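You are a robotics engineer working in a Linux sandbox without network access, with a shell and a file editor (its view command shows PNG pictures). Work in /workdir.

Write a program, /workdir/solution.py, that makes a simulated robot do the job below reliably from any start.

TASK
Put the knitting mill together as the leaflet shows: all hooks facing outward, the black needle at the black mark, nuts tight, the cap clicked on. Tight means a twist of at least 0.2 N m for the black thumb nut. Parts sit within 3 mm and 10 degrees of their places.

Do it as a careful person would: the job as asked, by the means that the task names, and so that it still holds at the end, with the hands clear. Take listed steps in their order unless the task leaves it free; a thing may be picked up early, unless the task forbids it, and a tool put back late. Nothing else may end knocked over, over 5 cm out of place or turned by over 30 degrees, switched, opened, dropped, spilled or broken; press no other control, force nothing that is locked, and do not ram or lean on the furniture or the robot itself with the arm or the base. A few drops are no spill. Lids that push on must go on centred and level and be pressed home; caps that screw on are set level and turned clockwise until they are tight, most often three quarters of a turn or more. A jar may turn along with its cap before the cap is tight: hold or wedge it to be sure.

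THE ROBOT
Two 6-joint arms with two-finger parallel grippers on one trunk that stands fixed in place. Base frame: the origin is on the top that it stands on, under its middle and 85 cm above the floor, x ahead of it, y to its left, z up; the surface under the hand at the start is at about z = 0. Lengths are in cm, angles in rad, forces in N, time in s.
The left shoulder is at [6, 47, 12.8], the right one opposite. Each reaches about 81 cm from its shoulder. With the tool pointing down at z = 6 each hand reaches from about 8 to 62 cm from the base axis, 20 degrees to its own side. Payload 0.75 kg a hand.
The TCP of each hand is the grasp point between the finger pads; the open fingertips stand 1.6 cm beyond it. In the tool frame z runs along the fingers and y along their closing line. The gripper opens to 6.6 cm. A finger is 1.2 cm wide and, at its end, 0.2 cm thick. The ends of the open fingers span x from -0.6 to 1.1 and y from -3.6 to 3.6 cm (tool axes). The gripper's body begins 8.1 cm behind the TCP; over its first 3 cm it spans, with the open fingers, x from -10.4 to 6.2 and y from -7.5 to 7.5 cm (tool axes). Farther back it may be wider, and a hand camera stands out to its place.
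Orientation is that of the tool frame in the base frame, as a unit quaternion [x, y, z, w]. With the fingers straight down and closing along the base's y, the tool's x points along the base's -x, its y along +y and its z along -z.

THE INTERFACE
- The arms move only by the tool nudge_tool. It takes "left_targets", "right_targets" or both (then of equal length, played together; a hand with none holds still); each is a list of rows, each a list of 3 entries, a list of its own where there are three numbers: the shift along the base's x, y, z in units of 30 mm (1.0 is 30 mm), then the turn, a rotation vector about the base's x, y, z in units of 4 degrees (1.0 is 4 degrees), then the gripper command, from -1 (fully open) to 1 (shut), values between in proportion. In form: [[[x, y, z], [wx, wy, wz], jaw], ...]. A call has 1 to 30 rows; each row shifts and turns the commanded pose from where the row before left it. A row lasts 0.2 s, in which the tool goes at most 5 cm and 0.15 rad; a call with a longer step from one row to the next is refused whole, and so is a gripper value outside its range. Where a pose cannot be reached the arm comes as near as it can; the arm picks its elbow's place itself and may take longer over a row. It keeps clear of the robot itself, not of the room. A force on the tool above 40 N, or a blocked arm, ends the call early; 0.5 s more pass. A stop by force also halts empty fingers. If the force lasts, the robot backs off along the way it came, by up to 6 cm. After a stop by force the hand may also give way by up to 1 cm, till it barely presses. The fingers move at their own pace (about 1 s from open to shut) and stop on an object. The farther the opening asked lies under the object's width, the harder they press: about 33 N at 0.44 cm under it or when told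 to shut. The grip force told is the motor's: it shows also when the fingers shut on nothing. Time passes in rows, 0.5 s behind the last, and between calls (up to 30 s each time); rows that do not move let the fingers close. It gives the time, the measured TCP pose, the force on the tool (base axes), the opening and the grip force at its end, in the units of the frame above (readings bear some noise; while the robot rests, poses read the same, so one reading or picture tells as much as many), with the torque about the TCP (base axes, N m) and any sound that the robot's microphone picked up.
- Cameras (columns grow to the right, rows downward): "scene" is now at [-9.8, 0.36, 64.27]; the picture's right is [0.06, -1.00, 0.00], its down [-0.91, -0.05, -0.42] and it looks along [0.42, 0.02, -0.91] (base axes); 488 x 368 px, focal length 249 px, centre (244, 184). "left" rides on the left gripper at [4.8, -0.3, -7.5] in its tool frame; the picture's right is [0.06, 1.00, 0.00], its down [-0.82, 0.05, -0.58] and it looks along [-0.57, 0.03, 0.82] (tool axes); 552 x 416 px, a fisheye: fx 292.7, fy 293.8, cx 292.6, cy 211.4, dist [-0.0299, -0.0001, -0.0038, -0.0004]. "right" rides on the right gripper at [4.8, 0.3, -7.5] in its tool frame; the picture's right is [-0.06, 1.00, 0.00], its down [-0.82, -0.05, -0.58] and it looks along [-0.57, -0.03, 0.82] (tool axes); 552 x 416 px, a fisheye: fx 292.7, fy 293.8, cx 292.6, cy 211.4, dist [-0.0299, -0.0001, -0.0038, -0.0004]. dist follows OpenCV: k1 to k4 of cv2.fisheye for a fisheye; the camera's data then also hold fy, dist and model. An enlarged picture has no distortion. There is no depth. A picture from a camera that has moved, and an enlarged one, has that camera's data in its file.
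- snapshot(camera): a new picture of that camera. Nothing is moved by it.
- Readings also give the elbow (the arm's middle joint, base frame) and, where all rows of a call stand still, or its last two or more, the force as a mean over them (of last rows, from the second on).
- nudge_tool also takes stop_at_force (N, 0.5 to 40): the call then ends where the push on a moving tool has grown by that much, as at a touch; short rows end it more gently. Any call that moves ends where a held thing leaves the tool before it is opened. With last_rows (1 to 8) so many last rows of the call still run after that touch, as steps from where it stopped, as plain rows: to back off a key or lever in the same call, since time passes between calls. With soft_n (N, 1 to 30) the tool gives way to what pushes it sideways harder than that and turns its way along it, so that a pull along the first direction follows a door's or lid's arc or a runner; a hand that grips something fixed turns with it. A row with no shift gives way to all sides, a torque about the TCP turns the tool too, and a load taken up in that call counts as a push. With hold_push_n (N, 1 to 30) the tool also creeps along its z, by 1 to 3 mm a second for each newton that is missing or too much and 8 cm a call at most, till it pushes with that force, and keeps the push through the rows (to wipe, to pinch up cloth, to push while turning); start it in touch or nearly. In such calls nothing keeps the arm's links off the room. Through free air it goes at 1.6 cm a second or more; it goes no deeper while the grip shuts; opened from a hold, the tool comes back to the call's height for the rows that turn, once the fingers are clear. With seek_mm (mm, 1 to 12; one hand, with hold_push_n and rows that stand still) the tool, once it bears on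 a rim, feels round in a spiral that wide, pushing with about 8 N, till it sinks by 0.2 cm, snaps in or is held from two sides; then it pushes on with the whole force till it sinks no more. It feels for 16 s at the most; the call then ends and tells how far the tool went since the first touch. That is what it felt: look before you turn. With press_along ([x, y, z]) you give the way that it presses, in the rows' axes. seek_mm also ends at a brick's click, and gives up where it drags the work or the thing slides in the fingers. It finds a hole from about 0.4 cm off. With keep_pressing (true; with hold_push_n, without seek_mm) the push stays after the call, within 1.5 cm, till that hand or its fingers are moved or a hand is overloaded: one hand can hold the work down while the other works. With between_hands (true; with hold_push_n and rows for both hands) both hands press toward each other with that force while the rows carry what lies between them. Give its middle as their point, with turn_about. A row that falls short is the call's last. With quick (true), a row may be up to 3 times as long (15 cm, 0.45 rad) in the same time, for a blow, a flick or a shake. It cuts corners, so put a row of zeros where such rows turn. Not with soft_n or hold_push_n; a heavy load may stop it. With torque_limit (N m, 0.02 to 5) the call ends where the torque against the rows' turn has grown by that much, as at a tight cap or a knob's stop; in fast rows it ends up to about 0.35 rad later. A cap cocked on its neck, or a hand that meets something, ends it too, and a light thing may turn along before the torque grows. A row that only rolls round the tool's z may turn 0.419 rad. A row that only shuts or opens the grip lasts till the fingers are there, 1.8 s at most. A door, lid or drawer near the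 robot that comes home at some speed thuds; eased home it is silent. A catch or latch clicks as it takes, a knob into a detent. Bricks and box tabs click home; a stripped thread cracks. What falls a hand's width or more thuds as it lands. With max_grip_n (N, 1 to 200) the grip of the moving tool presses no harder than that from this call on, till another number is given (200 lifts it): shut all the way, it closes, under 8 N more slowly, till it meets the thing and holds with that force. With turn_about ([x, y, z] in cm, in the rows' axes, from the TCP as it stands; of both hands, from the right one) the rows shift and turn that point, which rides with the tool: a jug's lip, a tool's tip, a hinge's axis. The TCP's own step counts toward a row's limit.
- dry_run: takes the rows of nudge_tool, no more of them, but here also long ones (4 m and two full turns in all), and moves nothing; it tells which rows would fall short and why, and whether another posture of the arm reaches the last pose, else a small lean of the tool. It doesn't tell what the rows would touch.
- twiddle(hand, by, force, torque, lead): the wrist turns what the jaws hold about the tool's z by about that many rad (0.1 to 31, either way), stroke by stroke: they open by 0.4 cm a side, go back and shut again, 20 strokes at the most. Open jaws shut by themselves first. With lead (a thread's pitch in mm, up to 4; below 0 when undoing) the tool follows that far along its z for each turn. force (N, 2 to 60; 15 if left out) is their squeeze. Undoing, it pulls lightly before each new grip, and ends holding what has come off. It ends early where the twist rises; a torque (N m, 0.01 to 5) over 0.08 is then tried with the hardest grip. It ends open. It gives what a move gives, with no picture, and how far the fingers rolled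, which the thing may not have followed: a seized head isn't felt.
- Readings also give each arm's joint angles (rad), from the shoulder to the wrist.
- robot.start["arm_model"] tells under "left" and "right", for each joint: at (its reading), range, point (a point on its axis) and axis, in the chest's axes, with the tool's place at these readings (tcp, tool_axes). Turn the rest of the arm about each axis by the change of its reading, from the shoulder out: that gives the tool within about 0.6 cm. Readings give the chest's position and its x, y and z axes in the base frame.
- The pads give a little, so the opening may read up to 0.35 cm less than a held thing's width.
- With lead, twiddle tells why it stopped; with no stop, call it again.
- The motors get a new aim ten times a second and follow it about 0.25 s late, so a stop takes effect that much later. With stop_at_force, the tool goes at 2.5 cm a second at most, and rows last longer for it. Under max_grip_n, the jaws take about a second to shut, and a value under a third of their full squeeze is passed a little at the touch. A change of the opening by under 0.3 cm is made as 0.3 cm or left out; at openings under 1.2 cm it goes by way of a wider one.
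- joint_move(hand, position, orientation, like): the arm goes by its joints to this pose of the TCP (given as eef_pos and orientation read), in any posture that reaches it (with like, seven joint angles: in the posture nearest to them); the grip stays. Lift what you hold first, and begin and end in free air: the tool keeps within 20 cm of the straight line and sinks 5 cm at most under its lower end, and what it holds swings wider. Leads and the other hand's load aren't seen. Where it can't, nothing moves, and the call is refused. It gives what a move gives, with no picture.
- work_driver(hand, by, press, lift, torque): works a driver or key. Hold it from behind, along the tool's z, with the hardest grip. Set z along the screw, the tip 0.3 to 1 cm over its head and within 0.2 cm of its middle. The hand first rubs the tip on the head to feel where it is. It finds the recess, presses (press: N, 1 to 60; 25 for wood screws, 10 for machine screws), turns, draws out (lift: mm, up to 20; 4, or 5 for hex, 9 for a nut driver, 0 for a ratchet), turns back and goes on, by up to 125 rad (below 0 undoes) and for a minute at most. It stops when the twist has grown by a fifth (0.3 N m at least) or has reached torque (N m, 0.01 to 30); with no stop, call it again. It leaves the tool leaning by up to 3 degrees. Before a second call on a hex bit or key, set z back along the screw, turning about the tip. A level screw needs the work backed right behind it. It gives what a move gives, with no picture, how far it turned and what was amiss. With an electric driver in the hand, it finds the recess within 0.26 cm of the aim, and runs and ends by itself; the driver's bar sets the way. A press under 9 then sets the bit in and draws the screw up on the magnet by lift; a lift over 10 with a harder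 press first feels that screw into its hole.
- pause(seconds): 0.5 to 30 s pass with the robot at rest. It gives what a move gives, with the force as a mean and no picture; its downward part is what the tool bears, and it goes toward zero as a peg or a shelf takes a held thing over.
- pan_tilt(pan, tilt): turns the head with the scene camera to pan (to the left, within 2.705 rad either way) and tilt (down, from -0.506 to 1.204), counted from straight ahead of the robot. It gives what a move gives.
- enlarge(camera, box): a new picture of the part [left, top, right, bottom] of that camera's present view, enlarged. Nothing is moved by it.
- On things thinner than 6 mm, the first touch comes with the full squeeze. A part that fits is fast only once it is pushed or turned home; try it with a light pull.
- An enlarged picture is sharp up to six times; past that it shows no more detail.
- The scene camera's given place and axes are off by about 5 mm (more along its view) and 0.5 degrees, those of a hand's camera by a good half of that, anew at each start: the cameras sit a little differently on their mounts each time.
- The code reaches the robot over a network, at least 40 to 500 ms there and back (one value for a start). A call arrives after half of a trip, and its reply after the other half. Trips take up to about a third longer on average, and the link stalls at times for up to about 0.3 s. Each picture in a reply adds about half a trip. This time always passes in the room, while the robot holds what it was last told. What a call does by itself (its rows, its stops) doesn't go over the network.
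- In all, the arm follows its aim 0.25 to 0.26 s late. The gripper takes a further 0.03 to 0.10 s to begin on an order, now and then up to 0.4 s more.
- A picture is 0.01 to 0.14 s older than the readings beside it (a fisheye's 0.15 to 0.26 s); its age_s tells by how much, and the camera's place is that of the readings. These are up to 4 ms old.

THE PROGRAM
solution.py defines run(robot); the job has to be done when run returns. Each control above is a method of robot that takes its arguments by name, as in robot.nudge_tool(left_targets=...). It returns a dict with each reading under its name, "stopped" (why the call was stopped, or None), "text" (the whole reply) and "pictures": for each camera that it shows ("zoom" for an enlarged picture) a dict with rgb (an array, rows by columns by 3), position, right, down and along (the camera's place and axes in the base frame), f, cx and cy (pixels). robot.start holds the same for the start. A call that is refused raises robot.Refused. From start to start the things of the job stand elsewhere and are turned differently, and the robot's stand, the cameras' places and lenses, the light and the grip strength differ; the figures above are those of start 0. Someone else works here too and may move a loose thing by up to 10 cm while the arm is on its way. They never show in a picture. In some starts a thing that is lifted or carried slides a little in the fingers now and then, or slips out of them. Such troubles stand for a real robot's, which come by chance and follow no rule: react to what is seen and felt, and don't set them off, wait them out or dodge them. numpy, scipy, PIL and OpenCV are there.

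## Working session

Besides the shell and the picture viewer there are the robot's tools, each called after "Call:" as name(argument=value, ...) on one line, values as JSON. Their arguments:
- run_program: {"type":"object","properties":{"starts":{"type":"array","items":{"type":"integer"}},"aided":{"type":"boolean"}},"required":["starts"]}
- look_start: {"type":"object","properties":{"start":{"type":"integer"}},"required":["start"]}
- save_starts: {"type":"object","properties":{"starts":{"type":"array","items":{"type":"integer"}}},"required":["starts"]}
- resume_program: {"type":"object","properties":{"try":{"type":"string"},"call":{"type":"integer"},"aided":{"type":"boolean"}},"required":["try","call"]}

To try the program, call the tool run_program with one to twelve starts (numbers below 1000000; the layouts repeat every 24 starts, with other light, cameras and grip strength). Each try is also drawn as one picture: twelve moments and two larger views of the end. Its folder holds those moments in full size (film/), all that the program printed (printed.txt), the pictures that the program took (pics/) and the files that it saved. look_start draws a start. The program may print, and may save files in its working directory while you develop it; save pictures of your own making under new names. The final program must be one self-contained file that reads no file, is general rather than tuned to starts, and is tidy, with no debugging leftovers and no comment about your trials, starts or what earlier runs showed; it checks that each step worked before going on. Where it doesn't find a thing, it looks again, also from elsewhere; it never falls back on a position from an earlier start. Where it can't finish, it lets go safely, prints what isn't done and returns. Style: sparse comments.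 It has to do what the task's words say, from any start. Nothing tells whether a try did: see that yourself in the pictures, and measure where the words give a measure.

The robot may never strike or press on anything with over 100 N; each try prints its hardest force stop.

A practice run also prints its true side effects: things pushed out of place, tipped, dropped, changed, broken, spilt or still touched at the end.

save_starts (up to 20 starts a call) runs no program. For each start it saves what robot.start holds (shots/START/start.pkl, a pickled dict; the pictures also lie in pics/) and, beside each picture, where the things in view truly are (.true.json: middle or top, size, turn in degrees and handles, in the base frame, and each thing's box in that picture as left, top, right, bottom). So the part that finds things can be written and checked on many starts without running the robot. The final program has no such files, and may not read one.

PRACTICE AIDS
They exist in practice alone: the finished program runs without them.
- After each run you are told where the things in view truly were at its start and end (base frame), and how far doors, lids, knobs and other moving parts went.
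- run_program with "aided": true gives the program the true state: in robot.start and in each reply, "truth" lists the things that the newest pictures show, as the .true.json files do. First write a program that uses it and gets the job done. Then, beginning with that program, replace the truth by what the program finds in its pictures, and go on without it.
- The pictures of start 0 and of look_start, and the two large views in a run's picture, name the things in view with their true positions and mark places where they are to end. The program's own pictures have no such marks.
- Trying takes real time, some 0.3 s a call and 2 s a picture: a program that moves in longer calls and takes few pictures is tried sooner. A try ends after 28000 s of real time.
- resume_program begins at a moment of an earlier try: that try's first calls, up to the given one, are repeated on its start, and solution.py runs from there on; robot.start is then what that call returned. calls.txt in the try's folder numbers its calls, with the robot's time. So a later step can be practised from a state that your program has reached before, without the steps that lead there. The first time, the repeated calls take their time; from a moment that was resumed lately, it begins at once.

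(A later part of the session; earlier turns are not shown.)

Call:
run_program(starts=[0,2,4,6,10,12])

```text
start 0: the program ran to its end; ended at 1860 s after 1194 calls; force stops 0; side effects: none; picture: runs/020_start0/film.png
truly, at the start (base frame, cm): yellow gear ring middle [32.4, 31.1, 1.4], turned -71.0 degrees; teal clamp ring middle [24.8, -24.0, 1.4], turned -50.0 degrees; black hook needle middle [11.0, 21.4, 4.5], turned -180.0 degrees; blue hook needle middle [11.0, 17.8, 4.5], turned -180.0 degrees; blue hook needle middle [11.0, 14.2, 4.5], turned -180.0 degrees; blue hook needle middle [11.0, -14.2, 4.5], turned -180.0 degrees; blue hook needle middle [11.0, -17.8, 4.5], turned -180.0 degrees; blue hook needle middle [11.0, -21.4, 4.5], turned -180.0 degrees; blue hook needle middle [11.0, -25.0, 4.5], turned -180.0 degrees; blue hook needle middle [11.0, -28.6, 4.5], turned -180.0 degrees; blue hook needle middle [11.0, -32.2, 4.5], turned -180.0 degrees; blue hook needle middle [11.0, 32.2, 4.5], turned -180.0 degrees; blue hook needle middle [11.0, 28.6, 4.5], turned -180.0 degrees; blue hook needle middle [11.0, 25.0, 4.5], turned -180.0 degrees; white crank wheel middle [10.9, -2.8, 4.2], turned -90.0 degrees; green yarn guide middle [19.4, 24.0, 1.5], turned -78.0 degrees
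truly, at the end (base frame, cm): yellow gear ring middle [23.9, 0.3, 3.0], turned -72.0 degrees; teal clamp ring middle [23.9, 0.4, 4.4], turned -62.0 degrees; black hook needle middle [18.9, 0.5, 8.1], turned 179.0 degrees; blue hook needle middle [11.1, 17.8, 4.5], turned -180.0 degrees; blue hook needle middle [11.1, 14.2, 4.5], turned -180.0 degrees; blue hook needle middle [11.1, -14.2, 4.5], turned -180.0 degrees; blue hook needle middle [11.1, -17.8, 4.5], turned -180.0 degrees; blue hook needle middle [11.1, -21.4, 4.5], turned -180.0 degrees; blue hook needle middle [11.1, -25.0, 4.5], turned -180.0 degrees; blue hook needle middle [11.1, -28.6, 4.5], turned -180.0 degrees; blue hook needle middle [11.1, -32.2, 4.5], turned -180.0 degrees; blue hook needle middle [11.1, 32.2, 4.5], turned -180.0 degrees; blue hook needle middle [11.1, 28.6, 4.5], turned -180.0 degrees; blue hook needle middle [11.1, 25.0, 4.5], turned -180.0 degrees; white crank wheel middle [17.6, -6.6, 5.6], turned -97.0 degrees; green yarn guide middle [30.3, 4.5, 6.6], turned 32.0 degrees

start 2: the program ran to its end; ended at 1738 s after 1194 calls; force stops 1, the hardest at 40 N; side effects: none; picture: runs/020_start2/film.png
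truly, at the start (base frame, cm): yellow gear ring middle [27.2, 29.3, 1.6], turned 92.0 degrees; teal clamp ring middle [24.8, -24.0, 1.4], turned -50.0 degrees; black hook needle middle [11.0, 21.4, 4.5], turned 180.0 degrees; blue hook needle middle [11.0, 17.8, 4.5], turned 180.0 degrees; blue hook needle middle [11.0, 14.2, 4.5], turned 180.0 degrees; blue hook needle middle [11.0, -14.2, 4.5], turned 180.0 degrees; blue hook needle middle [11.0, -17.8, 4.5], turned 180.0 degrees; blue hook needle middle [11.0, -21.4, 4.5], turned 180.0 degrees; blue hook needle middle [11.0, -25.0, 4.5], turned 180.0 degrees; blue hook needle middle [11.0, -28.6, 4.5], turned 180.0 degrees; blue hook needle middle [11.0, -32.2, 4.5], turned 180.0 degrees; blue hook needle middle [11.0, 32.2, 4.5], turned 180.0 degrees; blue hook needle middle [11.0, 28.6, 4.5], turned 180.0 degrees; blue hook needle middle [11.0, 25.0, 4.5], turned 180.0 degrees; white crank wheel middle [10.9, -2.8, 4.2], turned -90.0 degrees; green yarn guide middle [28.4, 17.2, 1.5], turned 159.0 degrees
truly, at the end (base frame, cm): yellow gear ring middle [24.1, 0.9, 3.0], turned 112.0 degrees; teal clamp ring middle [24.2, 0.9, 4.4], turned -60.0 degrees; black hook needle middle [19.1, 0.8, 8.1], turned 179.0 degrees; blue hook needle middle [11.1, 17.8, 4.5], turned -180.0 degrees; blue hook needle middle [11.1, 14.2, 4.5], turned -180.0 degrees; blue hook needle middle [29.2, 0.8, 8.1], turned 0.0 degrees; blue hook needle middle [28.5, -1.6, 8.1], turned -29.0 degrees; blue hook needle middle [26.7, -3.5, 8.1], turned -60.0 degrees; blue hook needle middle [24.2, -4.2, 8.1], turned -90.0 degrees; blue hook needle middle [21.7, -3.5, 8.1], turned -120.0 degrees; blue hook needle middle [19.8, -1.6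, 8.1], turned -150.0 degrees; blue hook needle middle [11.1, 32.2, 4.5], turned -180.0 degrees; blue hook needle middle [11.1, 28.6, 4.5], turned -180.0 degrees; blue hook needle middle [11.1, 25.0, 4.5], turned -180.0 degrees; white crank wheel middle [18.2, -6.3, 5.6], turned -93.0 degrees; green yarn guide middle [28.2, 16.8, 1.5], turned 161.0 degrees

start 4: the program ran to its end; ended at 3136 s after 2131 calls; force stops 0; side effects: none; picture: runs/020_start4/film.png
truly, at the start (base frame, cm): yellow gear ring middle [31.6, 26.0, 1.6], turned 78.0 degrees; teal clamp ring middle [24.8, -24.0, 1.4], turned -50.0 degrees; black hook needle middle [11.0, 21.4, 4.5], turned 180.0 degrees; blue hook needle middle [11.0, 17.8, 4.5], turned 180.0 degrees; blue hook needle middle [11.0, 14.2, 4.5], turned 180.0 degrees; blue hook needle middle [11.0, -14.2, 4.5], turned 180.0 degrees; blue hook needle middle [11.0, -17.8, 4.5], turned 180.0 degrees; blue hook needle middle [11.0, -21.4, 4.5], turned 180.0 degrees; blue hook needle middle [11.0, -25.0, 4.5], turned 180.0 degrees; blue hook needle middle [11.0, -28.6, 4.5], turned 180.0 degrees; blue hook needle middle [11.0, -32.2, 4.5], turned 180.0 degrees; blue hook needle middle [11.0, 32.2, 4.5], turned 180.0 degrees; blue hook needle middle [11.0, 28.6, 4.5], turned 180.0 degrees; blue hook needle middle [11.0, 25.0, 4.5], turned 180.0 degrees; white crank wheel middle [10.9, -2.8, 4.2], turned -90.0 degrees; green yarn guide middle [21.2, 24.6, 1.5], turned 4.0 degrees
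truly, at the end (base frame, cm): yellow gear ring middle [24.4, 0.2, 3.0], turned 0.0 degrees; teal clamp ring middle [24.5, 0.2, 4.4], turned -59.0 degrees; black hook needle middle [19.4, 0.1, 8.1], turned -175.0 degrees; blue hook needle middle [11.1, 17.8, 4.5], turned -180.0 degrees; blue hook needle middle [11.1, 14.2, 4.5], turned -180.0 degrees; blue hook needle middle [11.1, -14.2, 4.5], turned -180.0 degrees; blue hook needle middle [11.1, -17.8, 4.5], turned -180.0 degrees; blue hook needle middle [11.1, -21.4, 4.5], turned -180.0 degrees; blue hook needle middle [11.1, -25.0, 4.5], turned -180.0 degrees; blue hook needle middle [11.1, -28.6, 4.5], turned -180.0 degrees; blue hook needle middle [11.1, -32.2, 4.5], turned -180.0 degrees; blue hook needle middle [11.1, 32.2, 4.5], turned -180.0 degrees; blue hook needle middle [11.1, 28.6, 4.5], turned -180.0 degrees; blue hook needle middle [11.1, 25.0, 4.5], turned -180.0 degrees; white crank wheel middle [18.6, -7.0, 5.6], turned -93.0 degrees; green yarn guide middle [21.2, 24.3, 1.5], turned 6.0 degrees

start 6: the program ran to its end; ended at 1841 s after 1005 calls; force stops 0; side effects: none; picture: runs/020_start6/film.png
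truly, at the start (base frame, cm): yellow gear ring middle [25.3, 36.7, 1.3], turned -172.0 degrees; teal clamp ring middle [24.8, -24.0, 1.4], turned -50.0 degrees; blue hook needle middle [11.0, -17.8, 4.5], turned 180.0 degrees; blue hook needle middle [11.0, -21.4, 4.5], turned 180.0 degrees; blue hook needle middle [11.0, -25.0, 4.5], turned 180.0 degrees; blue hook needle middle [11.0, -28.6, 4.5], turned 180.0 degrees; blue hook needle middle [11.0, -32.2, 4.5], turned 180.0 degrees; blue hook needle middle [11.0, 32.2, 4.5], turned 180.0 degrees; white crank wheel middle [10.9, -2.8, 4.2], turned -90.0 degrees; green yarn guide middle [35.4, 23.9, 1.2], turned -68.0 degrees; orange row counter middle [2.6, 29.2, 1.1], turned 81.0 degrees; black thumb nut middle [11.1, 9.2, 1.7], turned -90.0 degrees; black thumb nut middle [11.1, 4.0, 1.7], turned -90.0 degrees; eyelet press lever middle [39.5, -48.0, 29.9], turned to -0.0 degrees (shut 0.0, open 50.0); eyelet press ram middle [42.0, -48.0, 10.9], slid to 0.0 (shut 0.0, open 2.2); ball of yarn middle [33.0, 58.0, 3.0], turned 90.0 degrees
truly, at the end (base frame, cm): yellow gear ring middle [23.9, -0.2, 3.0], turned 87.0 degrees; teal clamp ring middle [23.9, -0.1, 4.4], turned -61.0 degrees; black hook needle middle [18.8, -0.1, 8.1], turned -179.0 degrees; blue hook needle middle [26.5, 4.2, 8.1], turned 57.0 degrees; blue hook needle middle [28.3, 2.3, 8.1], turned 28.0 degrees; blue hook needle middle [28.9, -0.2, 8.1], turned 0.0 degrees; blue hook needle middle [28.2, -2.7, 8.1], turned -30.0 degrees; blue hook needle middle [26.4, -4.5, 8.1], turned -60.0 degrees; blue hook needle middle [23.8, -5.2, 8.1], turned -89.0 degrees; blue hook needle middle [21.3, -4.4, 8.1], turned -121.0 degrees; blue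 hook needle middle [19.4, -2.6, 8.1], turned -151.0 degrees; blue hook needle middle [19.5, 2.5, 8.1], turned 149.0 degrees; blue hook needle middle [21.4, 4.3, 8.1], turned 118.0 degrees; blue hook needle middle [23.9, 4.9, 8.1], turned 89.0 degrees; white crank wheel middle [17.8, -7.2, 5.6], turned -92.0 degrees; green yarn guide middle [30.2, 4.2, 6.6], turned 34.0 degrees
truly, parts that move: eyelet press lever turns from 0 (shut) to 50 (open) degrees: -0 at the start, -0 to -0 on the way, -0 at the end; eyelet press ram slides from 0 (shut) to 22 (open) mm: 0 at the start, 0 to 0 on the way, 0 at the end

start 10: the program ran to its end; ended at 1626 s after 1190 calls; force stops 0; side effects: none; picture: runs/020_start10/film.png
truly, at the start (base frame, cm): yellow gear ring middle [29.9, 29.2, 1.6], turned 166.0 degrees; teal clamp ring middle [24.8, -24.0, 1.4], turned -50.0 degrees; black hook needle middle [11.0, 21.4, 4.5], turned 180.0 degrees; blue hook needle middle [11.0, 17.8, 4.5], turned 180.0 degrees; blue hook needle middle [11.0, 14.2, 4.5], turned 180.0 degrees; blue hook needle middle [11.0, -17.8, 4.5], turned 180.0 degrees; blue hook needle middle [11.0, -21.4, 4.5], turned 180.0 degrees; blue hook needle middle [11.0, -25.0, 4.5], turned 180.0 degrees; blue hook needle middle [11.0, -28.6, 4.5], turned 180.0 degrees; blue hook needle middle [11.0, -32.2, 4.5], turned 180.0 degrees; blue hook needle middle [11.0, 32.2, 4.5], turned 180.0 degrees; blue hook needle middle [11.0, 28.6, 4.5], turned 180.0 degrees; blue hook needle middle [11.0, 25.0, 4.5], turned 180.0 degrees; white crank wheel middle [10.9, -2.8, 4.2], turned -90.0 degrees; green yarn guide middle [35.3, -7.6, 1.2], turned -14.0 degrees; orange row counter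 middle [2.1, 19.2, 1.1], turned 119.0 degrees
truly, at the end (base frame, cm): yellow gear ring middle [23.7, -0.2, 3.0], turned 84.0 degrees; teal clamp ring middle [23.7, -0.2, 4.4], turned -61.0 degrees; black hook needle middle [18.6, -0.1, 8.1], turned 177.0 degrees; blue hook needle middle [11.1, 17.8, 4.5], turned 180.0 degrees; blue hook needle middle [11.1, 14.2, 4.5], turned 180.0 degrees; blue hook needle middle [11.1, -14.2, 4.5], turned 180.0 degrees; blue hook needle middle [11.1, -17.8, 4.5], turned 180.0 degrees; blue hook needle middle [11.1, -21.4, 4.5], turned 180.0 degrees; blue hook needle middle [11.1, -25.0, 4.5], turned 180.0 degrees; blue hook needle middle [11.1, -28.6, 4.5], turned 180.0 degrees; blue hook needle middle [11.1, -32.2, 4.5], turned 180.0 degrees; blue hook needle middle [11.1, 32.2, 4.5], turned 180.0 degrees; blue hook needle middle [11.1, 28.6, 4.5], turned 180.0 degrees; blue hook needle middle [11.1, 25.0, 4.5], turned 180.0 degrees; white crank wheel middle [17.6, -7.3, 5.6], turned -94.0 degrees; green yarn guide middle [29.8, 4.1, 6.5], turned 34.0 degrees

start 12: the program ran to its end; ended at 2420 s after 1564 calls; force stops 0; side effects: none; picture: runs/020_start12/film.png
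truly, at the start (base frame, cm): yellow gear ring middle [31.5, 31.3, 1.4], turned 103.0 degrees; teal clamp ring middle [24.8, -24.0, 1.4], turned -50.0 degrees; black hook needle middle [11.0, 21.4, 4.5], turned 180.0 degrees; blue hook needle middle [11.0, 17.8, 4.5], turned 180.0 degrees; blue hook needle middle [11.0, 14.2, 4.5], turned 180.0 degrees; blue hook needle middle [11.0, -14.2, 4.5], turned 180.0 degrees; blue hook needle middle [11.0, -17.8, 4.5], turned 180.0 degrees; blue hook needle middle [11.0, -21.4, 4.5], turned 180.0 degrees; blue hook needle middle [11.0, -25.0, 4.5], turned 180.0 degrees; blue hook needle middle [11.0, -28.6, 4.5], turned 180.0 degrees; blue hook needle middle [11.0, -32.2, 4.5], turned 180.0 degrees; blue hook needle middle [11.0, 32.2, 4.5], turned 180.0 degrees; blue hook needle middle [11.0, 28.6, 4.5], turned 180.0 degrees; blue hook needle middle [11.0, 25.0, 4.5], turned 180.0 degrees; white crank wheel middle [10.9, -2.8, 4.2], turned -90.0 degrees; green yarn guide middle [31.5, 15.8, 5.1], turned 180.0 degrees
truly, at the end (base frame, cm): yellow gear ring middle [24.6, 0.0, 3.0], turned 101.0 degrees; teal clamp ring middle [24.5, -0.1, 4.4], turned -61.0 degrees; black hook needle middle [19.5, 0.0, 8.1], turned 179.0 degrees; blue hook needle middle [11.1, 17.8, 4.5], turned 180.0 degrees; blue hook needle middle [11.1, 14.2, 4.5], turned 180.0 degrees; blue hook needle middle [11.1, -14.2, 4.5], turned 180.0 degrees; blue hook needle middle [11.1, -17.8, 4.5], turned 180.0 degrees; blue hook needle middle [11.1, -21.4, 4.5], turned 180.0 degrees; blue hook needle middle [11.1, -25.0, 4.5], turned 180.0 degrees; blue hook needle middle [11.1, -28.6, 4.5], turned 180.0 degrees; blue hook needle middle [11.1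, -32.2, 4.5], turned 180.0 degrees; blue hook needle middle [11.2, 32.2, 4.5], turned 180.0 degrees; blue hook needle middle [11.2, 28.6, 4.5], turned 180.0 degrees; blue hook needle middle [11.2, 25.0, 4.5], turned 180.0 degrees; white crank wheel middle [18.3, -7.0, 5.6], turned -97.0 degrees; green yarn guide middle [37.5, 16.0, 2.1], turned 180.0 degrees
```

```bash
cd /workdir; for s in 0 2 4 6 10 12; do echo "--- $s"; grep -h "^!!\|^DONE\|Trace\|Error" runs/020_start$s/log.txt | cut -c1-200 | head -12; done
```

```text
--- 0
!! the blue needle is not where it was t 571.1 call 345 [[], []]
!! the blue needle is not where it was t 592.0 call 360 [[], []]
!! the blue needle is not where it was t 613.0 call 375 [[], []]
!! the blue needle is not where it was t 633.8 call 390 [[], []]
!! the blue needle is not where it was t 655.0 call 405 [[], []]
!! the blue needle is not where it was t 675.8 call 420 [[], []]
!! the blue needle is not where it was t 696.7 call 435 [[], []]
!! the blue needle is not where it was t 717.4 call 450 [[], []]
!! the blue needle is not where it was t 738.1 call 465 [[], []]
!! the blue needle is not where it was t 759.2 call 480 [[], []]
!! the blue needle is not where it was t 780.5 call 495 [[], []]
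!! the blue needle is not where it was t 802.2 call 510 [[], []]
--- 2
!! the mill has shifted t 225.7 call 139 [[], []]
!! the mill has shifted t 511.2 call 328 [['stops so far: 1, the hardest at 40 N'], ['stops so far: 1, the hardest at 40 N']]
!! the black needle is not on its seat t 608.9 call 401 [['stops so far: 1, the hardest at 40 N'], ['stops so far: 1, the hardest at 40 N']]
!! the black needle is not where it was t 628.0 call 416 [['stops so far: 1, the hardest at 40 N'], ['stops so far: 1, the hardest at 40 N']]
!! the black needle is not where it was t 647.4 call 431 [['stops so far: 1, the hardest at 40 N'], ['stops so far: 1, the hardest at 40 N']]
!! the black needle is not where it was t 667.0 call 447 [['stops so far: 1, the hardest at 40 N'], ['stops so far: 1, the hardest at 40 N']]
!! the blue needle is not where it was t 685.8 call 462 [['stops so far: 1, the hardest at 40 N'], ['stops so far: 1, the hardest at 40 N']]
!! the blue needle is not where it was t 814.7 call 561 [['stops so far: 1, the hardest at 40 N'], ['stops so far: 1, the hardest at 40 N']]
!! the blue needle is not where it was t 971.0 call 662 [['stops so far: 1, the hardest at 40 N'], ['stops so far: 1, the hardest at 40 N']]
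!! the blue needle is not where it was t 991.1 call 678 [['stops so far: 1, the hardest at 40 N'], ['stops so far: 1, the hardest at 40 N']]
!! the blue needle is not where it was t 1012.2 call 694 [['stops so far: 1, the hardest at 40 N'], ['stops so far: 1, the hardest at 40 N']]
!! the blue needle is not where it was t 1033.6 call 710 [['stops so far: 1, the hardest at 40 N'], ['stops so far: 1, the hardest at 40 N']]
--- 4
!! the black thumb nut is not on its seat t 323.7 call 201 [[], []]
!! the nut does not get tight t 750.6 call 435 [[], []]
!! the nut does not get tight t 1115.1 call 630 [[], []]
!! the nut does not get tight t 1498.5 call 832 [[], []]
!! no grip is found for the black thumb nut t 1510.0 call 883 [[], []]
!! no grip is found for the black thumb nut t 1510.0 call 929 [[], []]
!! no grip is found for the black thumb nut t 1510.0 call 975 [[], []]
!! no grip is found for the black thumb nut t 1762.1 call 1091 [[], []]
!! the blue needle is not where it was t 1851.8 call 1160 [[], []]
!! the blue needle is not where it was t 1874.9 call 1178 [[], []]
!! the blue needle is not where it was t 1895.7 call 1195 [[], []]
!! the blue needle is not where it was t 1918.4 call 1212 [[], []]
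--- 6
!! the black thumb nut is not on its seat t 535.0 call 285 [[], []]
!! the left arm was stopped on its way: None t 1683.6 call 922 [[], []]
DONE 20 t 1833.8 calls 1002
--- 10
!! the blue needle is not where it was t 541.6 call 359 [[], []]
!! the blue needle is not where it was t 560.4 call 374 [[], []]
!! the blue needle is not where it was t 579.1 call 389 [[], []]
!! the blue needle is not where it was t 597.5 call 404 [[], []]
!! the blue needle is not where it was t 615.8 call 419 [[], []]
!! the blue needle is not where it was t 634.2 call 434 [[], []]
!! the blue needle is not where it was t 652.6 call 449 [[], []]
!! the blue needle is not where it was t 671.2 call 464 [[], []]
!! the blue needle is not where it was t 689.5 call 479 [[], []]
!! the blue needle is not where it was t 708.3 call 494 [[], []]
!! the blue needle is not where it was t 727.1 call 509 [[], []]
!! the blue needle is not where it was t 745.6 call 524 [[], []]
--- 12
!! the blue needle is not where it was t 636.9 call 367 [[], []]
!! the blue needle is not where it was t 661.6 call 385 [[], []]
!! the blue needle is not where it was t 685.8 call 402 [[], []]
!! the blue needle is not where it was t 709.9 call 420 [[], []]
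!! the blue needle is not where it was t 734.7 call 438 [[], []]
!! the blue needle is not where it was t 759.4 call 456 [[], []]
!! the blue needle is not where it was t 784.4 call 474 [[], []]
!! the blue needle is not where it was t 809.0 call 492 [[], []]
!! the blue needle is not where it was t 834.0 call 510 [[], []]
!! the blue needle is not where it was t 858.8 call 528 [[], []]
!! the blue needle is not where it was t 883.2 call 546 [[], []]
!! the blue needle is not where it was t 907.7 call 564 [[], []]
```

```bash
cd /workdir && ls && wc -l src/*.py exp/log.py && cat mk.sh && cat exp/e20.py && cat exp/log.py
```

```text
exp
mk.sh
pics
runs
shots
solution.py
src
start0
tmp
tools
  104 src/a_geom.py
  265 src/b_vision.py
  165 src/c_kit.py
  297 src/d_arm.py
  189 src/e_find.py
  215 src/f_bench.py
   92 src/g_plan.py
  272 src/h_work.py
   41 exp/log.py
 1640 total
#!/bin/bash
cd /workdir; cat src/*.py exp/log.py "$1" > solution.py; python3 -c "import ast;ast.parse(open('solution.py').read())"
def body(B,robot):
    B.assemble()
    say('DONE',len(B.done),'t',robot.t,'calls',robot.n)
    B.park(*B.arms);B.scene();B.scene(B.mill[:3,3]+4*Z,4)
run=guarded(body)
import pickle, time
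np.set_printoptions(precision=2, suppress=True, linewidth=200)
SAVED=[];LAGLOG=[];LOG=[]
def say(*a):
    LOG.append(' '.join(str(x) for x in a))
def keep(v,tag,a=None,**k):
    if a is not None: k.update(side=a.side,width=a.width)
    d=dict(v.__dict__);d['rgb']=(v.rgb*255).round().astype(np.uint8);d['hands']=[];d.pop('fingers',0);d['tag']=tag;d.update(k);SAVED.append(d);say('   [%d %s]'%(len(SAVED)-1,tag));return v
def dump(extra=None):
    pickle.dump((SAVED,extra),open('views.pkl','wb'));pickle.dump(LAGLOG,open('lag.pkl','wb'));open('log.txt','w').write('\n'.join(LOG)+'\n')
MM=np.r_[[10]*3,[57.3]*3]
def rel(A,Bt):
    D=inv(A)@Bt;return (np.r_[D[:3,3],rotvec(D[:3,:3])]*MM).round(1)
def wrel(A,Bt): return (gap(A,Bt)*MM).round(1)
def sounds(a): return [l for l in a.reply['text'].split('\n') if 'ound' in l or 'lick' in l or 'stop' in l]
def brief(r): return ' / '.join(l for l in r['text'].split('\n') if not any(l.startswith(k) for k in ('left_','right_','chest','head pan','left joints','right joints')))
TRUTH={}
class Spy:
    def __init__(s,r): s.r=r;s.n=0;s.t=0
    def __getattr__(s,k):
        f=getattr(s.r,k)
        if k in('start','Refused'): return f
        def g(**a):
            r=f(**a);s.n+=1;s.t=r.get('t',s.t)
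            if r.get('truth'):
                TRUTH['now']=r['truth']
            return r
        return g
def truth(name,near=None):
    L=TRUTH.get('now',[]);L=L.get('things',[]) if isinstance(L,dict) else L
    L=[t for t in L if name in t['name']]
    if near is not None: L=sorted(L,key=lambda t:norm(np.array(t['centre'][:2])-near[:2]))[:1]
    return [{k:v for k,v in t.items() if k not in('box',)} for t in L]
def guarded(body):
    def run(robot):
        robot=Spy(robot);B=Fitter(robot)
        try: body(B,robot)
        except Exception:
            import traceback;say(traceback.format_exc());print(traceback.format_exc()[-600:])
        finally: dump(dict(mill=B.mill))
    return run
```

```bash
cd /workdir && cat src/a_geom.py src/b_vision.py
```

```text
"""Assembles the knitting mill. Lengths are in cm, poses are 4 x 4 matrices."""
import functools
import itertools

import cv2
import numpy as np
from scipy import ndimage
from scipy.optimize import least_squares
from scipy.spatial import ConvexHull
from scipy.spatial.transform import Rotation

X, Y, Z = np.eye(3)
DEG = np.pi / 180
DOWN = np.diag([-1.0, 1.0, -1.0])


class Trouble(Exception):
    pass


def unit(v):
    return v / (np.linalg.norm(v, axis=-1, keepdims=True) + 1e-12)


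def norm(v):
    return float(np.linalg.norm(v))


def wrap(a, period=2 * np.pi):
    return (a + period / 2) % period - period / 2


def rot(w):
    a = norm(w)
    if a < 1e-12:
        return np.eye(3)
    x, y, z = np.asarray(w) / a
    k = np.array([[0, -z, y], [z, 0, -x], [-y, x, 0]])
    return np.eye(3) + np.sin(a) * k + (1 - np.cos(a)) * k @ k


def rotvec(R):
    return Rotation.from_matrix(R).as_rotvec()


def pose(p=(0, 0, 0), R=None):
    T = np.eye(4)
    T[:3, 3] = p
    if R is not None:
        T[:3, :3] = R
    return T


def inv(T):
    return pose(-T[:3, :3].T @ T[:3, 3], T[:3, :3].T)


def put(T, P):
    return np.asarray(P, float) @ T[:3, :3].T + T[:3, 3]


def spin(a):
    return pose(R=rot(Z * a))


def heading(v):
    return float(np.arctan2(v[1], v[0]))


def radial(a):
    return np.stack([np.cos(a), np.sin(a), 0 * a], -1)


def gap(A, B):
    """Shift and turn, in the outer axes, that lead from pose A to pose B."""
    return np.r_[B[:3, 3] - A[:3, 3], rotvec(B[:3, :3] @ A[:3, :3].T)]


def moved(T, d):
    d = np.r_[d, np.zeros(6 - len(d))]
    return pose(T[:3, 3] + d[:3], rot(d[3:]) @ T[:3, :3])


def raised(T, dz):
    return moved(T, Z * dz)


def at_height(T, z):
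    return raised(T, z - T[2, 3])


def level(T):
    return pose([*T[:2, 3], 0], rot(Z * heading(T[:3, 0])))


def tilt(T):
    return float(np.arccos(np.clip(T[2, 2], -1, 1)))


def hand_pose(p, yaw=0.0, lean=0.0):
    """A hand over p, its camera behind it as seen along yaw, its fingers leaning ahead (degrees)."""
    return pose(p, rot(Z * yaw * DEG) @ rot(-Y * lean * DEG) @ DOWN)


# ---------------------------------------------------------------- vision

# hue and its tolerance in degrees, the saturations where the colour begins and is sure, their change with hue
HUES = {"pink": (343, 22, 0.09, 0.15, 0), "red": (0, 14, 0.45, 0.62, 0), "orange": (22, 12, 0.5, 0.62, 0.02),
        "yellow": (48, 17, 0.37, 0.52, -0.02), "green": (108, 34, 0.17, 0.27, 0), "teal": (173, 19, 0.23, 0.36, 0),
        "blue": (207, 28, 0.07, 0.11, 0), "wood": (32, 12, 0.15, 0.24, 0)}
BLOOM = 0.4  # pixels by which the brighter side spreads over an edge, per unit of contrast


def ramp(v, low, high):
    return np.clip((v - low) / (high - low), 0, 1)


def likeness(colour, rgb, around=0.62):
    """How much each pixel looks like the colour, from 0 to 1, amid things as bright as around."""
    h, s, v = np.moveaxis(cv2.cvtColor(rgb.astype(np.float32), cv2.COLOR_RGB2HSV), -1, 0)
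    if colour == "white":
        return ramp(v, 0.4, 0.65) * ramp(s, 0.3, 0.16)
    if colour == "black":
        return ramp(v / around, 0.8, 0.56) * ramp(s * v, 0.16, 0.08)
    hue, width, faint, sure, slope = HUES[colour]
    off = wrap(h - hue, 360)
    return ramp(abs(off), 1.3 * width, 0.8 * width) * ramp(s - slope * off, faint, sure) * ramp(v, 0.08, 0.18)


class View:
    def __init__(self, picture):
        self.rgb = np.asarray(picture["rgb"], np.float32) / 255
        axes = np.array([picture["right"], picture["down"], picture["along"]], float).T
        self.T = pose(picture["position"], Rotation.from_matrix(axes).as_matrix())
        self.f = np.array([picture["f"], picture.get("fy", picture["f"])], float)
        self.c = np.array([picture["cx"], picture["cy"]], float) - 0.5
        self.dist = picture["dist"] if picture.get("model") == "fisheye" else None
        self.size = np.array(self.rgb.shape[1::-1])
        self.hands = []

    def stretch(self, angle):
        return 1 + sum(k * angle ** (2 * i + 2) for i, k in enumerate(self.dist))

    def project(self, P):
        Q = put(inv(self.T), P)
        if self.dist is None:
            return Q[..., :2] / np.maximum(Q[..., 2:], 1e-3) * self.f + self.c
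        angle = np.minimum(np.arccos(np.clip(unit(Q)[..., 2:], -1, 1)), 1.5)
        return unit(Q[..., :2]) * angle * self.stretch(angle) * self.f + self.c

    def rays(self, uv):
        m = (np.asarray(uv, float) - self.c) / self.f
        if self.dist is None:
            d = np.concatenate([m, np.ones_like(m[..., :1])], -1)
        else:
            angle = r = np.linalg.norm(m, axis=-1, keepdims=True)
            for _ in range(6):
                angle = r / self.stretch(angle)
            d = np.concatenate([unit(m) * np.sin(angle), np.cos(angle)], -1)
        return unit(d @ self.T[:3, :3].T)

    def on_plane(self, uv, z):
        d = self.rays(uv)
        return self.T[:3, 3] + d * (z - self.T[2, 3]) / np.minimum(d[..., 2:], -1e-3)

    def shows(self, uv, margin=3):
        inside = ((uv > margin) & (uv < self.size - 1 - margin)).all(-1)
        if self.dist is not None:
            inside &= np.linalg.norm((uv - self.c) / self.f, axis=-1) < 0.93
        return inside

    def box(self, around, zoom):
        half = self.size / zoom / 2
        middle = np.clip(self.project(around), half, self.size - half)
        return np.r_[middle - half, middle + half].round().astype(int).tolist()

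    def scale(self, P):
        """Pixels to the cm at a point."""
        return self.f[0] / norm(P - self.T[:3, 3])

    def mask(self, colour):
        rgb = cv2.GaussianBlur(self.rgb, (0, 0), 0.7)
        if colour == "white":
            return ramp(rgb.min(2) / np.percentile(rgb.min(2), 99.5), 0.74, 0.88) * likeness(colour, rgb)
        if colour != "black":
            return likeness(colour, rgb)
        grey = ramp(np.ptp(rgb, axis=2) / (rgb.max(2) + 0.02), 0.36, 0.26) * (rgb.min(2) < 0.8)
        reach = 2.5 * self.f[0] / self.T[2, 3]
        weight = grey * rgb.max(2) ** 2 + 1e-3
        around = ndimage.uniform_filter(weight * rgb.max(2), 2 * reach) / ndimage.uniform_filter(weight, 2 * reach)
        return likeness(colour, rgb, np.maximum(around, 0.3))

    def sample(self, uv):
        uv = uv.astype(np.float32)
        return cv2.remap(self.rgb, uv[..., 0], uv[..., 1], cv2.INTER_CUBIC,
                         borderMode=cv2.BORDER_REPLICATE).clip(0, 1)


class Solid:
    """A convex body less some convex holes, with points strewn along its edges."""

    def __init__(self, corners, colour, holes=(), step=0.15, traced=True):
        self.corners = corners = np.asarray(corners, float)
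        self.colour, self.holes, self.traced = colour, holes, traced
        hull = ConvexHull(corners)
        self.planes = np.unique(hull.equations.round(5), axis=0)
        self.middle = (corners.min(0) + corners.max(0)) / 2
        self.radius = np.linalg.norm(corners - self.middle, axis=1).max()
        rows = []
        for i, others in enumerate(hull.neighbors):
            for k, j in enumerate(others):
                n, m = hull.equations[i, :3], hull.equations[j, :3]
                if j > i and n @ m < 0.9999:
                    a, b = corners[np.delete(hull.simplices[i], k)]
                    count = max(1, round(norm(b - a) / step))
                    rows += [(a + (b - a) * (t + 0.5) / count, (b - a) / count, n, m)
                             for t in range(count)]
        self.edges = np.array(rows)
        rims = [h.edges[abs(self.depth(h.edges[:, 0])) < 2e-3] for h in holes if h.traced]
        self.rims = np.concatenate(rims) if rims else self.edges[:0]

    def depth(self, P):
        return -(P @ self.planes[:, :3].T + self.planes[:, 3]).max(-1)

    def inset(self, P):
        """How far points lie within the outline, seen from above."""
        sides = self.planes[abs(self.planes[:, 2]) < 0.01]
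        return -(P @ sides[:, :3].T + sides[:, 3]).max(-1)

    def span(self, eye, rays):
        slope = rays @ self.planes[:, :3].T
        slope[abs(slope) < 1e-9] = 1e-9
        t = -(self.planes[:, :3] @ eye + self.planes[:, 3]) / slope
        return np.where(slope < 0, t, -1e9).max(1), np.where(slope > 0, t, 1e9).min(1)

    def hit(self, eye, rays):
        enter, leave = self.span(eye, rays)
        colours = np.full(len(rays), self.colour, object)
        for hole in self.holes:
            a, b = hole.span(eye, rays)
            through = (a < enter + 0.01) & (b > enter) & (b > a)
            enter = np.where(through, b, enter)
            colours[through] = hole.colour
        return np.where((enter < leave - 0.01) & (enter > 0), enter, np.inf), colours

    def outline(self, eye):
        to_eye = eye - self.edges[:, 0]
        front = (self.edges[:, 2:] * to_eye[:, None]).sum(-1) > 0
        return np.concatenate([self.edges[front[:, 0] != front[:, 1]], self.rims])[:, :2]


def cast(things, eye, rays):
    """Distance and colour of what each ray meets first among (solids, pose) pairs."""
    depth = np.full(len(rays), np.inf)
    colours = np.full(len(rays), "", object)
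    for solids, T in things:
        e, d = put(inv(T), eye), rays @ T[:3, :3]
        for solid in solids:
            v = solid.middle - e
            near = np.flatnonzero(v @ v - (d @ v) ** 2 < solid.radius ** 2)
            if len(near):
                t, c = solid.hit(e, d[near])
                first = t < depth[near]
                depth[near[first]], colours[near[first]] = t[first], c[first]
    return depth, colours


def contour(view, shape, T, others):
    """Outline points of the shape that the view should show, with the colours beside them."""
    eye = view.T[:3, 3]
    parts = [(s.outline(put(inv(T), eye)), s.colour) for s in shape if s.traced]
    edges = np.concatenate([e for e, _ in parts])
    own = np.concatenate([np.full(len(e), c, object) for e, c in parts])
    P, run = put(T, edges[:, 0]), edges[:, 1] @ T[:3, :3].T
    uv = view.project(P)
    length = np.linalg.norm(view.project(P + run) - uv, axis=1)
    keep = view.shows(uv) & (np.diff(np.floor(np.cumsum(length) / 2.5), prepend=0) > 0)
    local, P, run, own = edges[keep, 0], P[keep], run[keep], own[keep]
    distance = np.linalg.norm(P - eye, axis=1)
    ray = unit(P - eye)
    side = unit(np.cross(ray, run)) * 1.3 / view.f[0]
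    depth, colours = cast([(shape, T)] + list(others), eye,
                          unit(np.concatenate([ray, ray + side, ray - side])))
    (_, plus, minus), depth = colours.reshape(3, -1), depth.reshape(3, -1)
    keep = (depth[0] > distance - 0.12) & ((plus == own) != (minus == own))
    keep &= np.where(plus == own, depth[2], depth[1]) > distance - 0.5
    side[plus == own] *= -1
    uv = view.project(P)
    tangent = unit(view.project(P + 0.1 * run) - uv)
    normal = tangent[:, ::-1] * [1, -1]
    normal *= np.sign(((view.project(P + side * distance[:, None]) - uv) * normal).sum(1))[:, None]
    beyond = np.where(plus == own, minus, plus)
    return local[keep], uv[keep], normal[keep], own[keep], beyond[keep]


def find_edges(view, uv, normal, own, beyond, reach):
    """The best colour edge along each normal: its offset in pixels, weight and contrast."""
    steps = np.arange(-reach - 2.5, reach + 2.6, 0.5)
    line = uv[:, None] + normal[:, None] * steps[:, None]
    aside = normal[:, None, ::-1] * [1, -1]
    rgb = sum(view.sample(line + k * aside) for k in (-0.8, 0, 0.8)) / 3
    slope = np.linalg.norm(ndimage.gaussian_filter1d(rgb, 1.3, 1, order=1), axis=2)
    like = np.zeros(slope.shape)
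    for colour in set(own):
        like[own == colour] = likeness(colour, rgb[own == colour], rgb[own == colour].max((1, 2))[:, None] + 0.01)
    dark = beyond == "hole"
    light = rgb[dark].mean(2)
    like[dark] = ramp(light / (light.max(1, keepdims=True) + 1e-3), 0.45, 0.9)
    fall = np.maximum(like[:, 1:-9] - like[:, 9:-1], like[:, 3:-7] - like[:, 7:-3]).clip(0, 1)
    left, mid, right = slope[:, 4:-6], slope[:, 5:-5], slope[:, 6:-4]
    weight = ramp(fall, 0.1, 0.5) * ramp(mid, 0.008, 0.03) * ((mid >= left) & (mid > right))
    best = (weight * np.sqrt(mid) * np.exp(-(steps[5:-5] / reach) ** 2)).argmax(1)
    light = np.log(rgb.mean(2) + 0.05)
    a, b, c, w, contrast = (v[np.arange(len(uv)), best]
                            for v in (left, mid, right, weight, light[:, 1:-9] - light[:, 9:-1]))
    return steps[5:-5][best] + 0.25 * (a - c) / np.minimum(a - 2 * b + c, -1e-6), w, contrast


def spread(shift, turn, axes=None, pivot=(0, 0, 0)):
    """Information matrix of a pose known to these cm and degrees along the axes, at a point off its origin."""
    sigma = np.r_[np.ones(3) * shift, np.ones(3) * turn * DEG]
    B = np.kron(np.eye(2), np.eye(3) if axes is None else axes[:3, :3])
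    lever = np.eye(6)
    lever[:3, 3:] = np.cross(np.eye(3), pivot).T
    return lever.T @ B @ np.diag(sigma ** -2.0) @ B.T @ lever


class Fit:
    """The pose that lays a shape's outline on the edges in some views."""

    def __init__(self, views, shape, guess, prior, others=(), reaches=(7, 4, 2.5, 2), start=None):
        self.T = guess if start is None else start
        self.info, self.share, self.count, self.bloom = np.zeros((6, 6)), 0.0, 0.0, BLOOM
        for reach in reaches:
            found = []
            for view in views:
                local, uv, normal, own, beyond = contour(view, shape, self.T, view.hands + list(others))
                if len(uv):
                    offset, weight, contrast = find_edges(view, uv, normal, own, beyond, reach)
                    found.append((view, local, uv + normal * offset[:, None], normal, weight, contrast))
            if not found:
                return
            self.settle(found, guess, prior, reach)
        self.found = found

    def settle(self, found, guess, prior, reach):
        weight, contrast = (np.concatenate([f[k] for f in found]) for k in (4, 5))
        for scale in np.maximum(reach * np.array([1.0, 0.6, 0.4, 0.3]), 0.7):
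            J, miss = [], []
            for view, local, target, normal, _, _ in found:
                P = put(self.T, local)
                uv = view.project(P)
                g = np.stack([((view.project(P + 1e-3 * e) - uv) * normal).sum(1) for e in (X, Y, Z)], 1)
                J.append(1e3 * np.c_[g, np.cross(P - self.T[:3, 3], g)])
                miss.append(((target - uv) * normal).sum(1))
            J, miss = np.c_[np.concatenate(J), contrast], np.concatenate(miss) - self.bloom * contrast
            w = weight / (1 + (miss / scale) ** 2) ** 2
            trust = w / (0.6 + 0.12 * reach) ** 2
            H = J.T @ (J * trust[:, None])
            H[6, 6] += 25
            self.info = H[:6, :6] - np.outer(H[6, :6], H[6, :6]) / H[6, 6]
            H[:6, :6] += prior
            pull = J.T @ (miss * trust) + np.r_[prior @ gap(self.T, guess), 25 * (BLOOM - self.bloom)]
            step = np.linalg.solve(H, pull)
            self.T, self.bloom = moved(self.T, step[:6]), self.bloom + step[6]
        self.count = float(w.sum())
        self.share = self.count / len(w)
```

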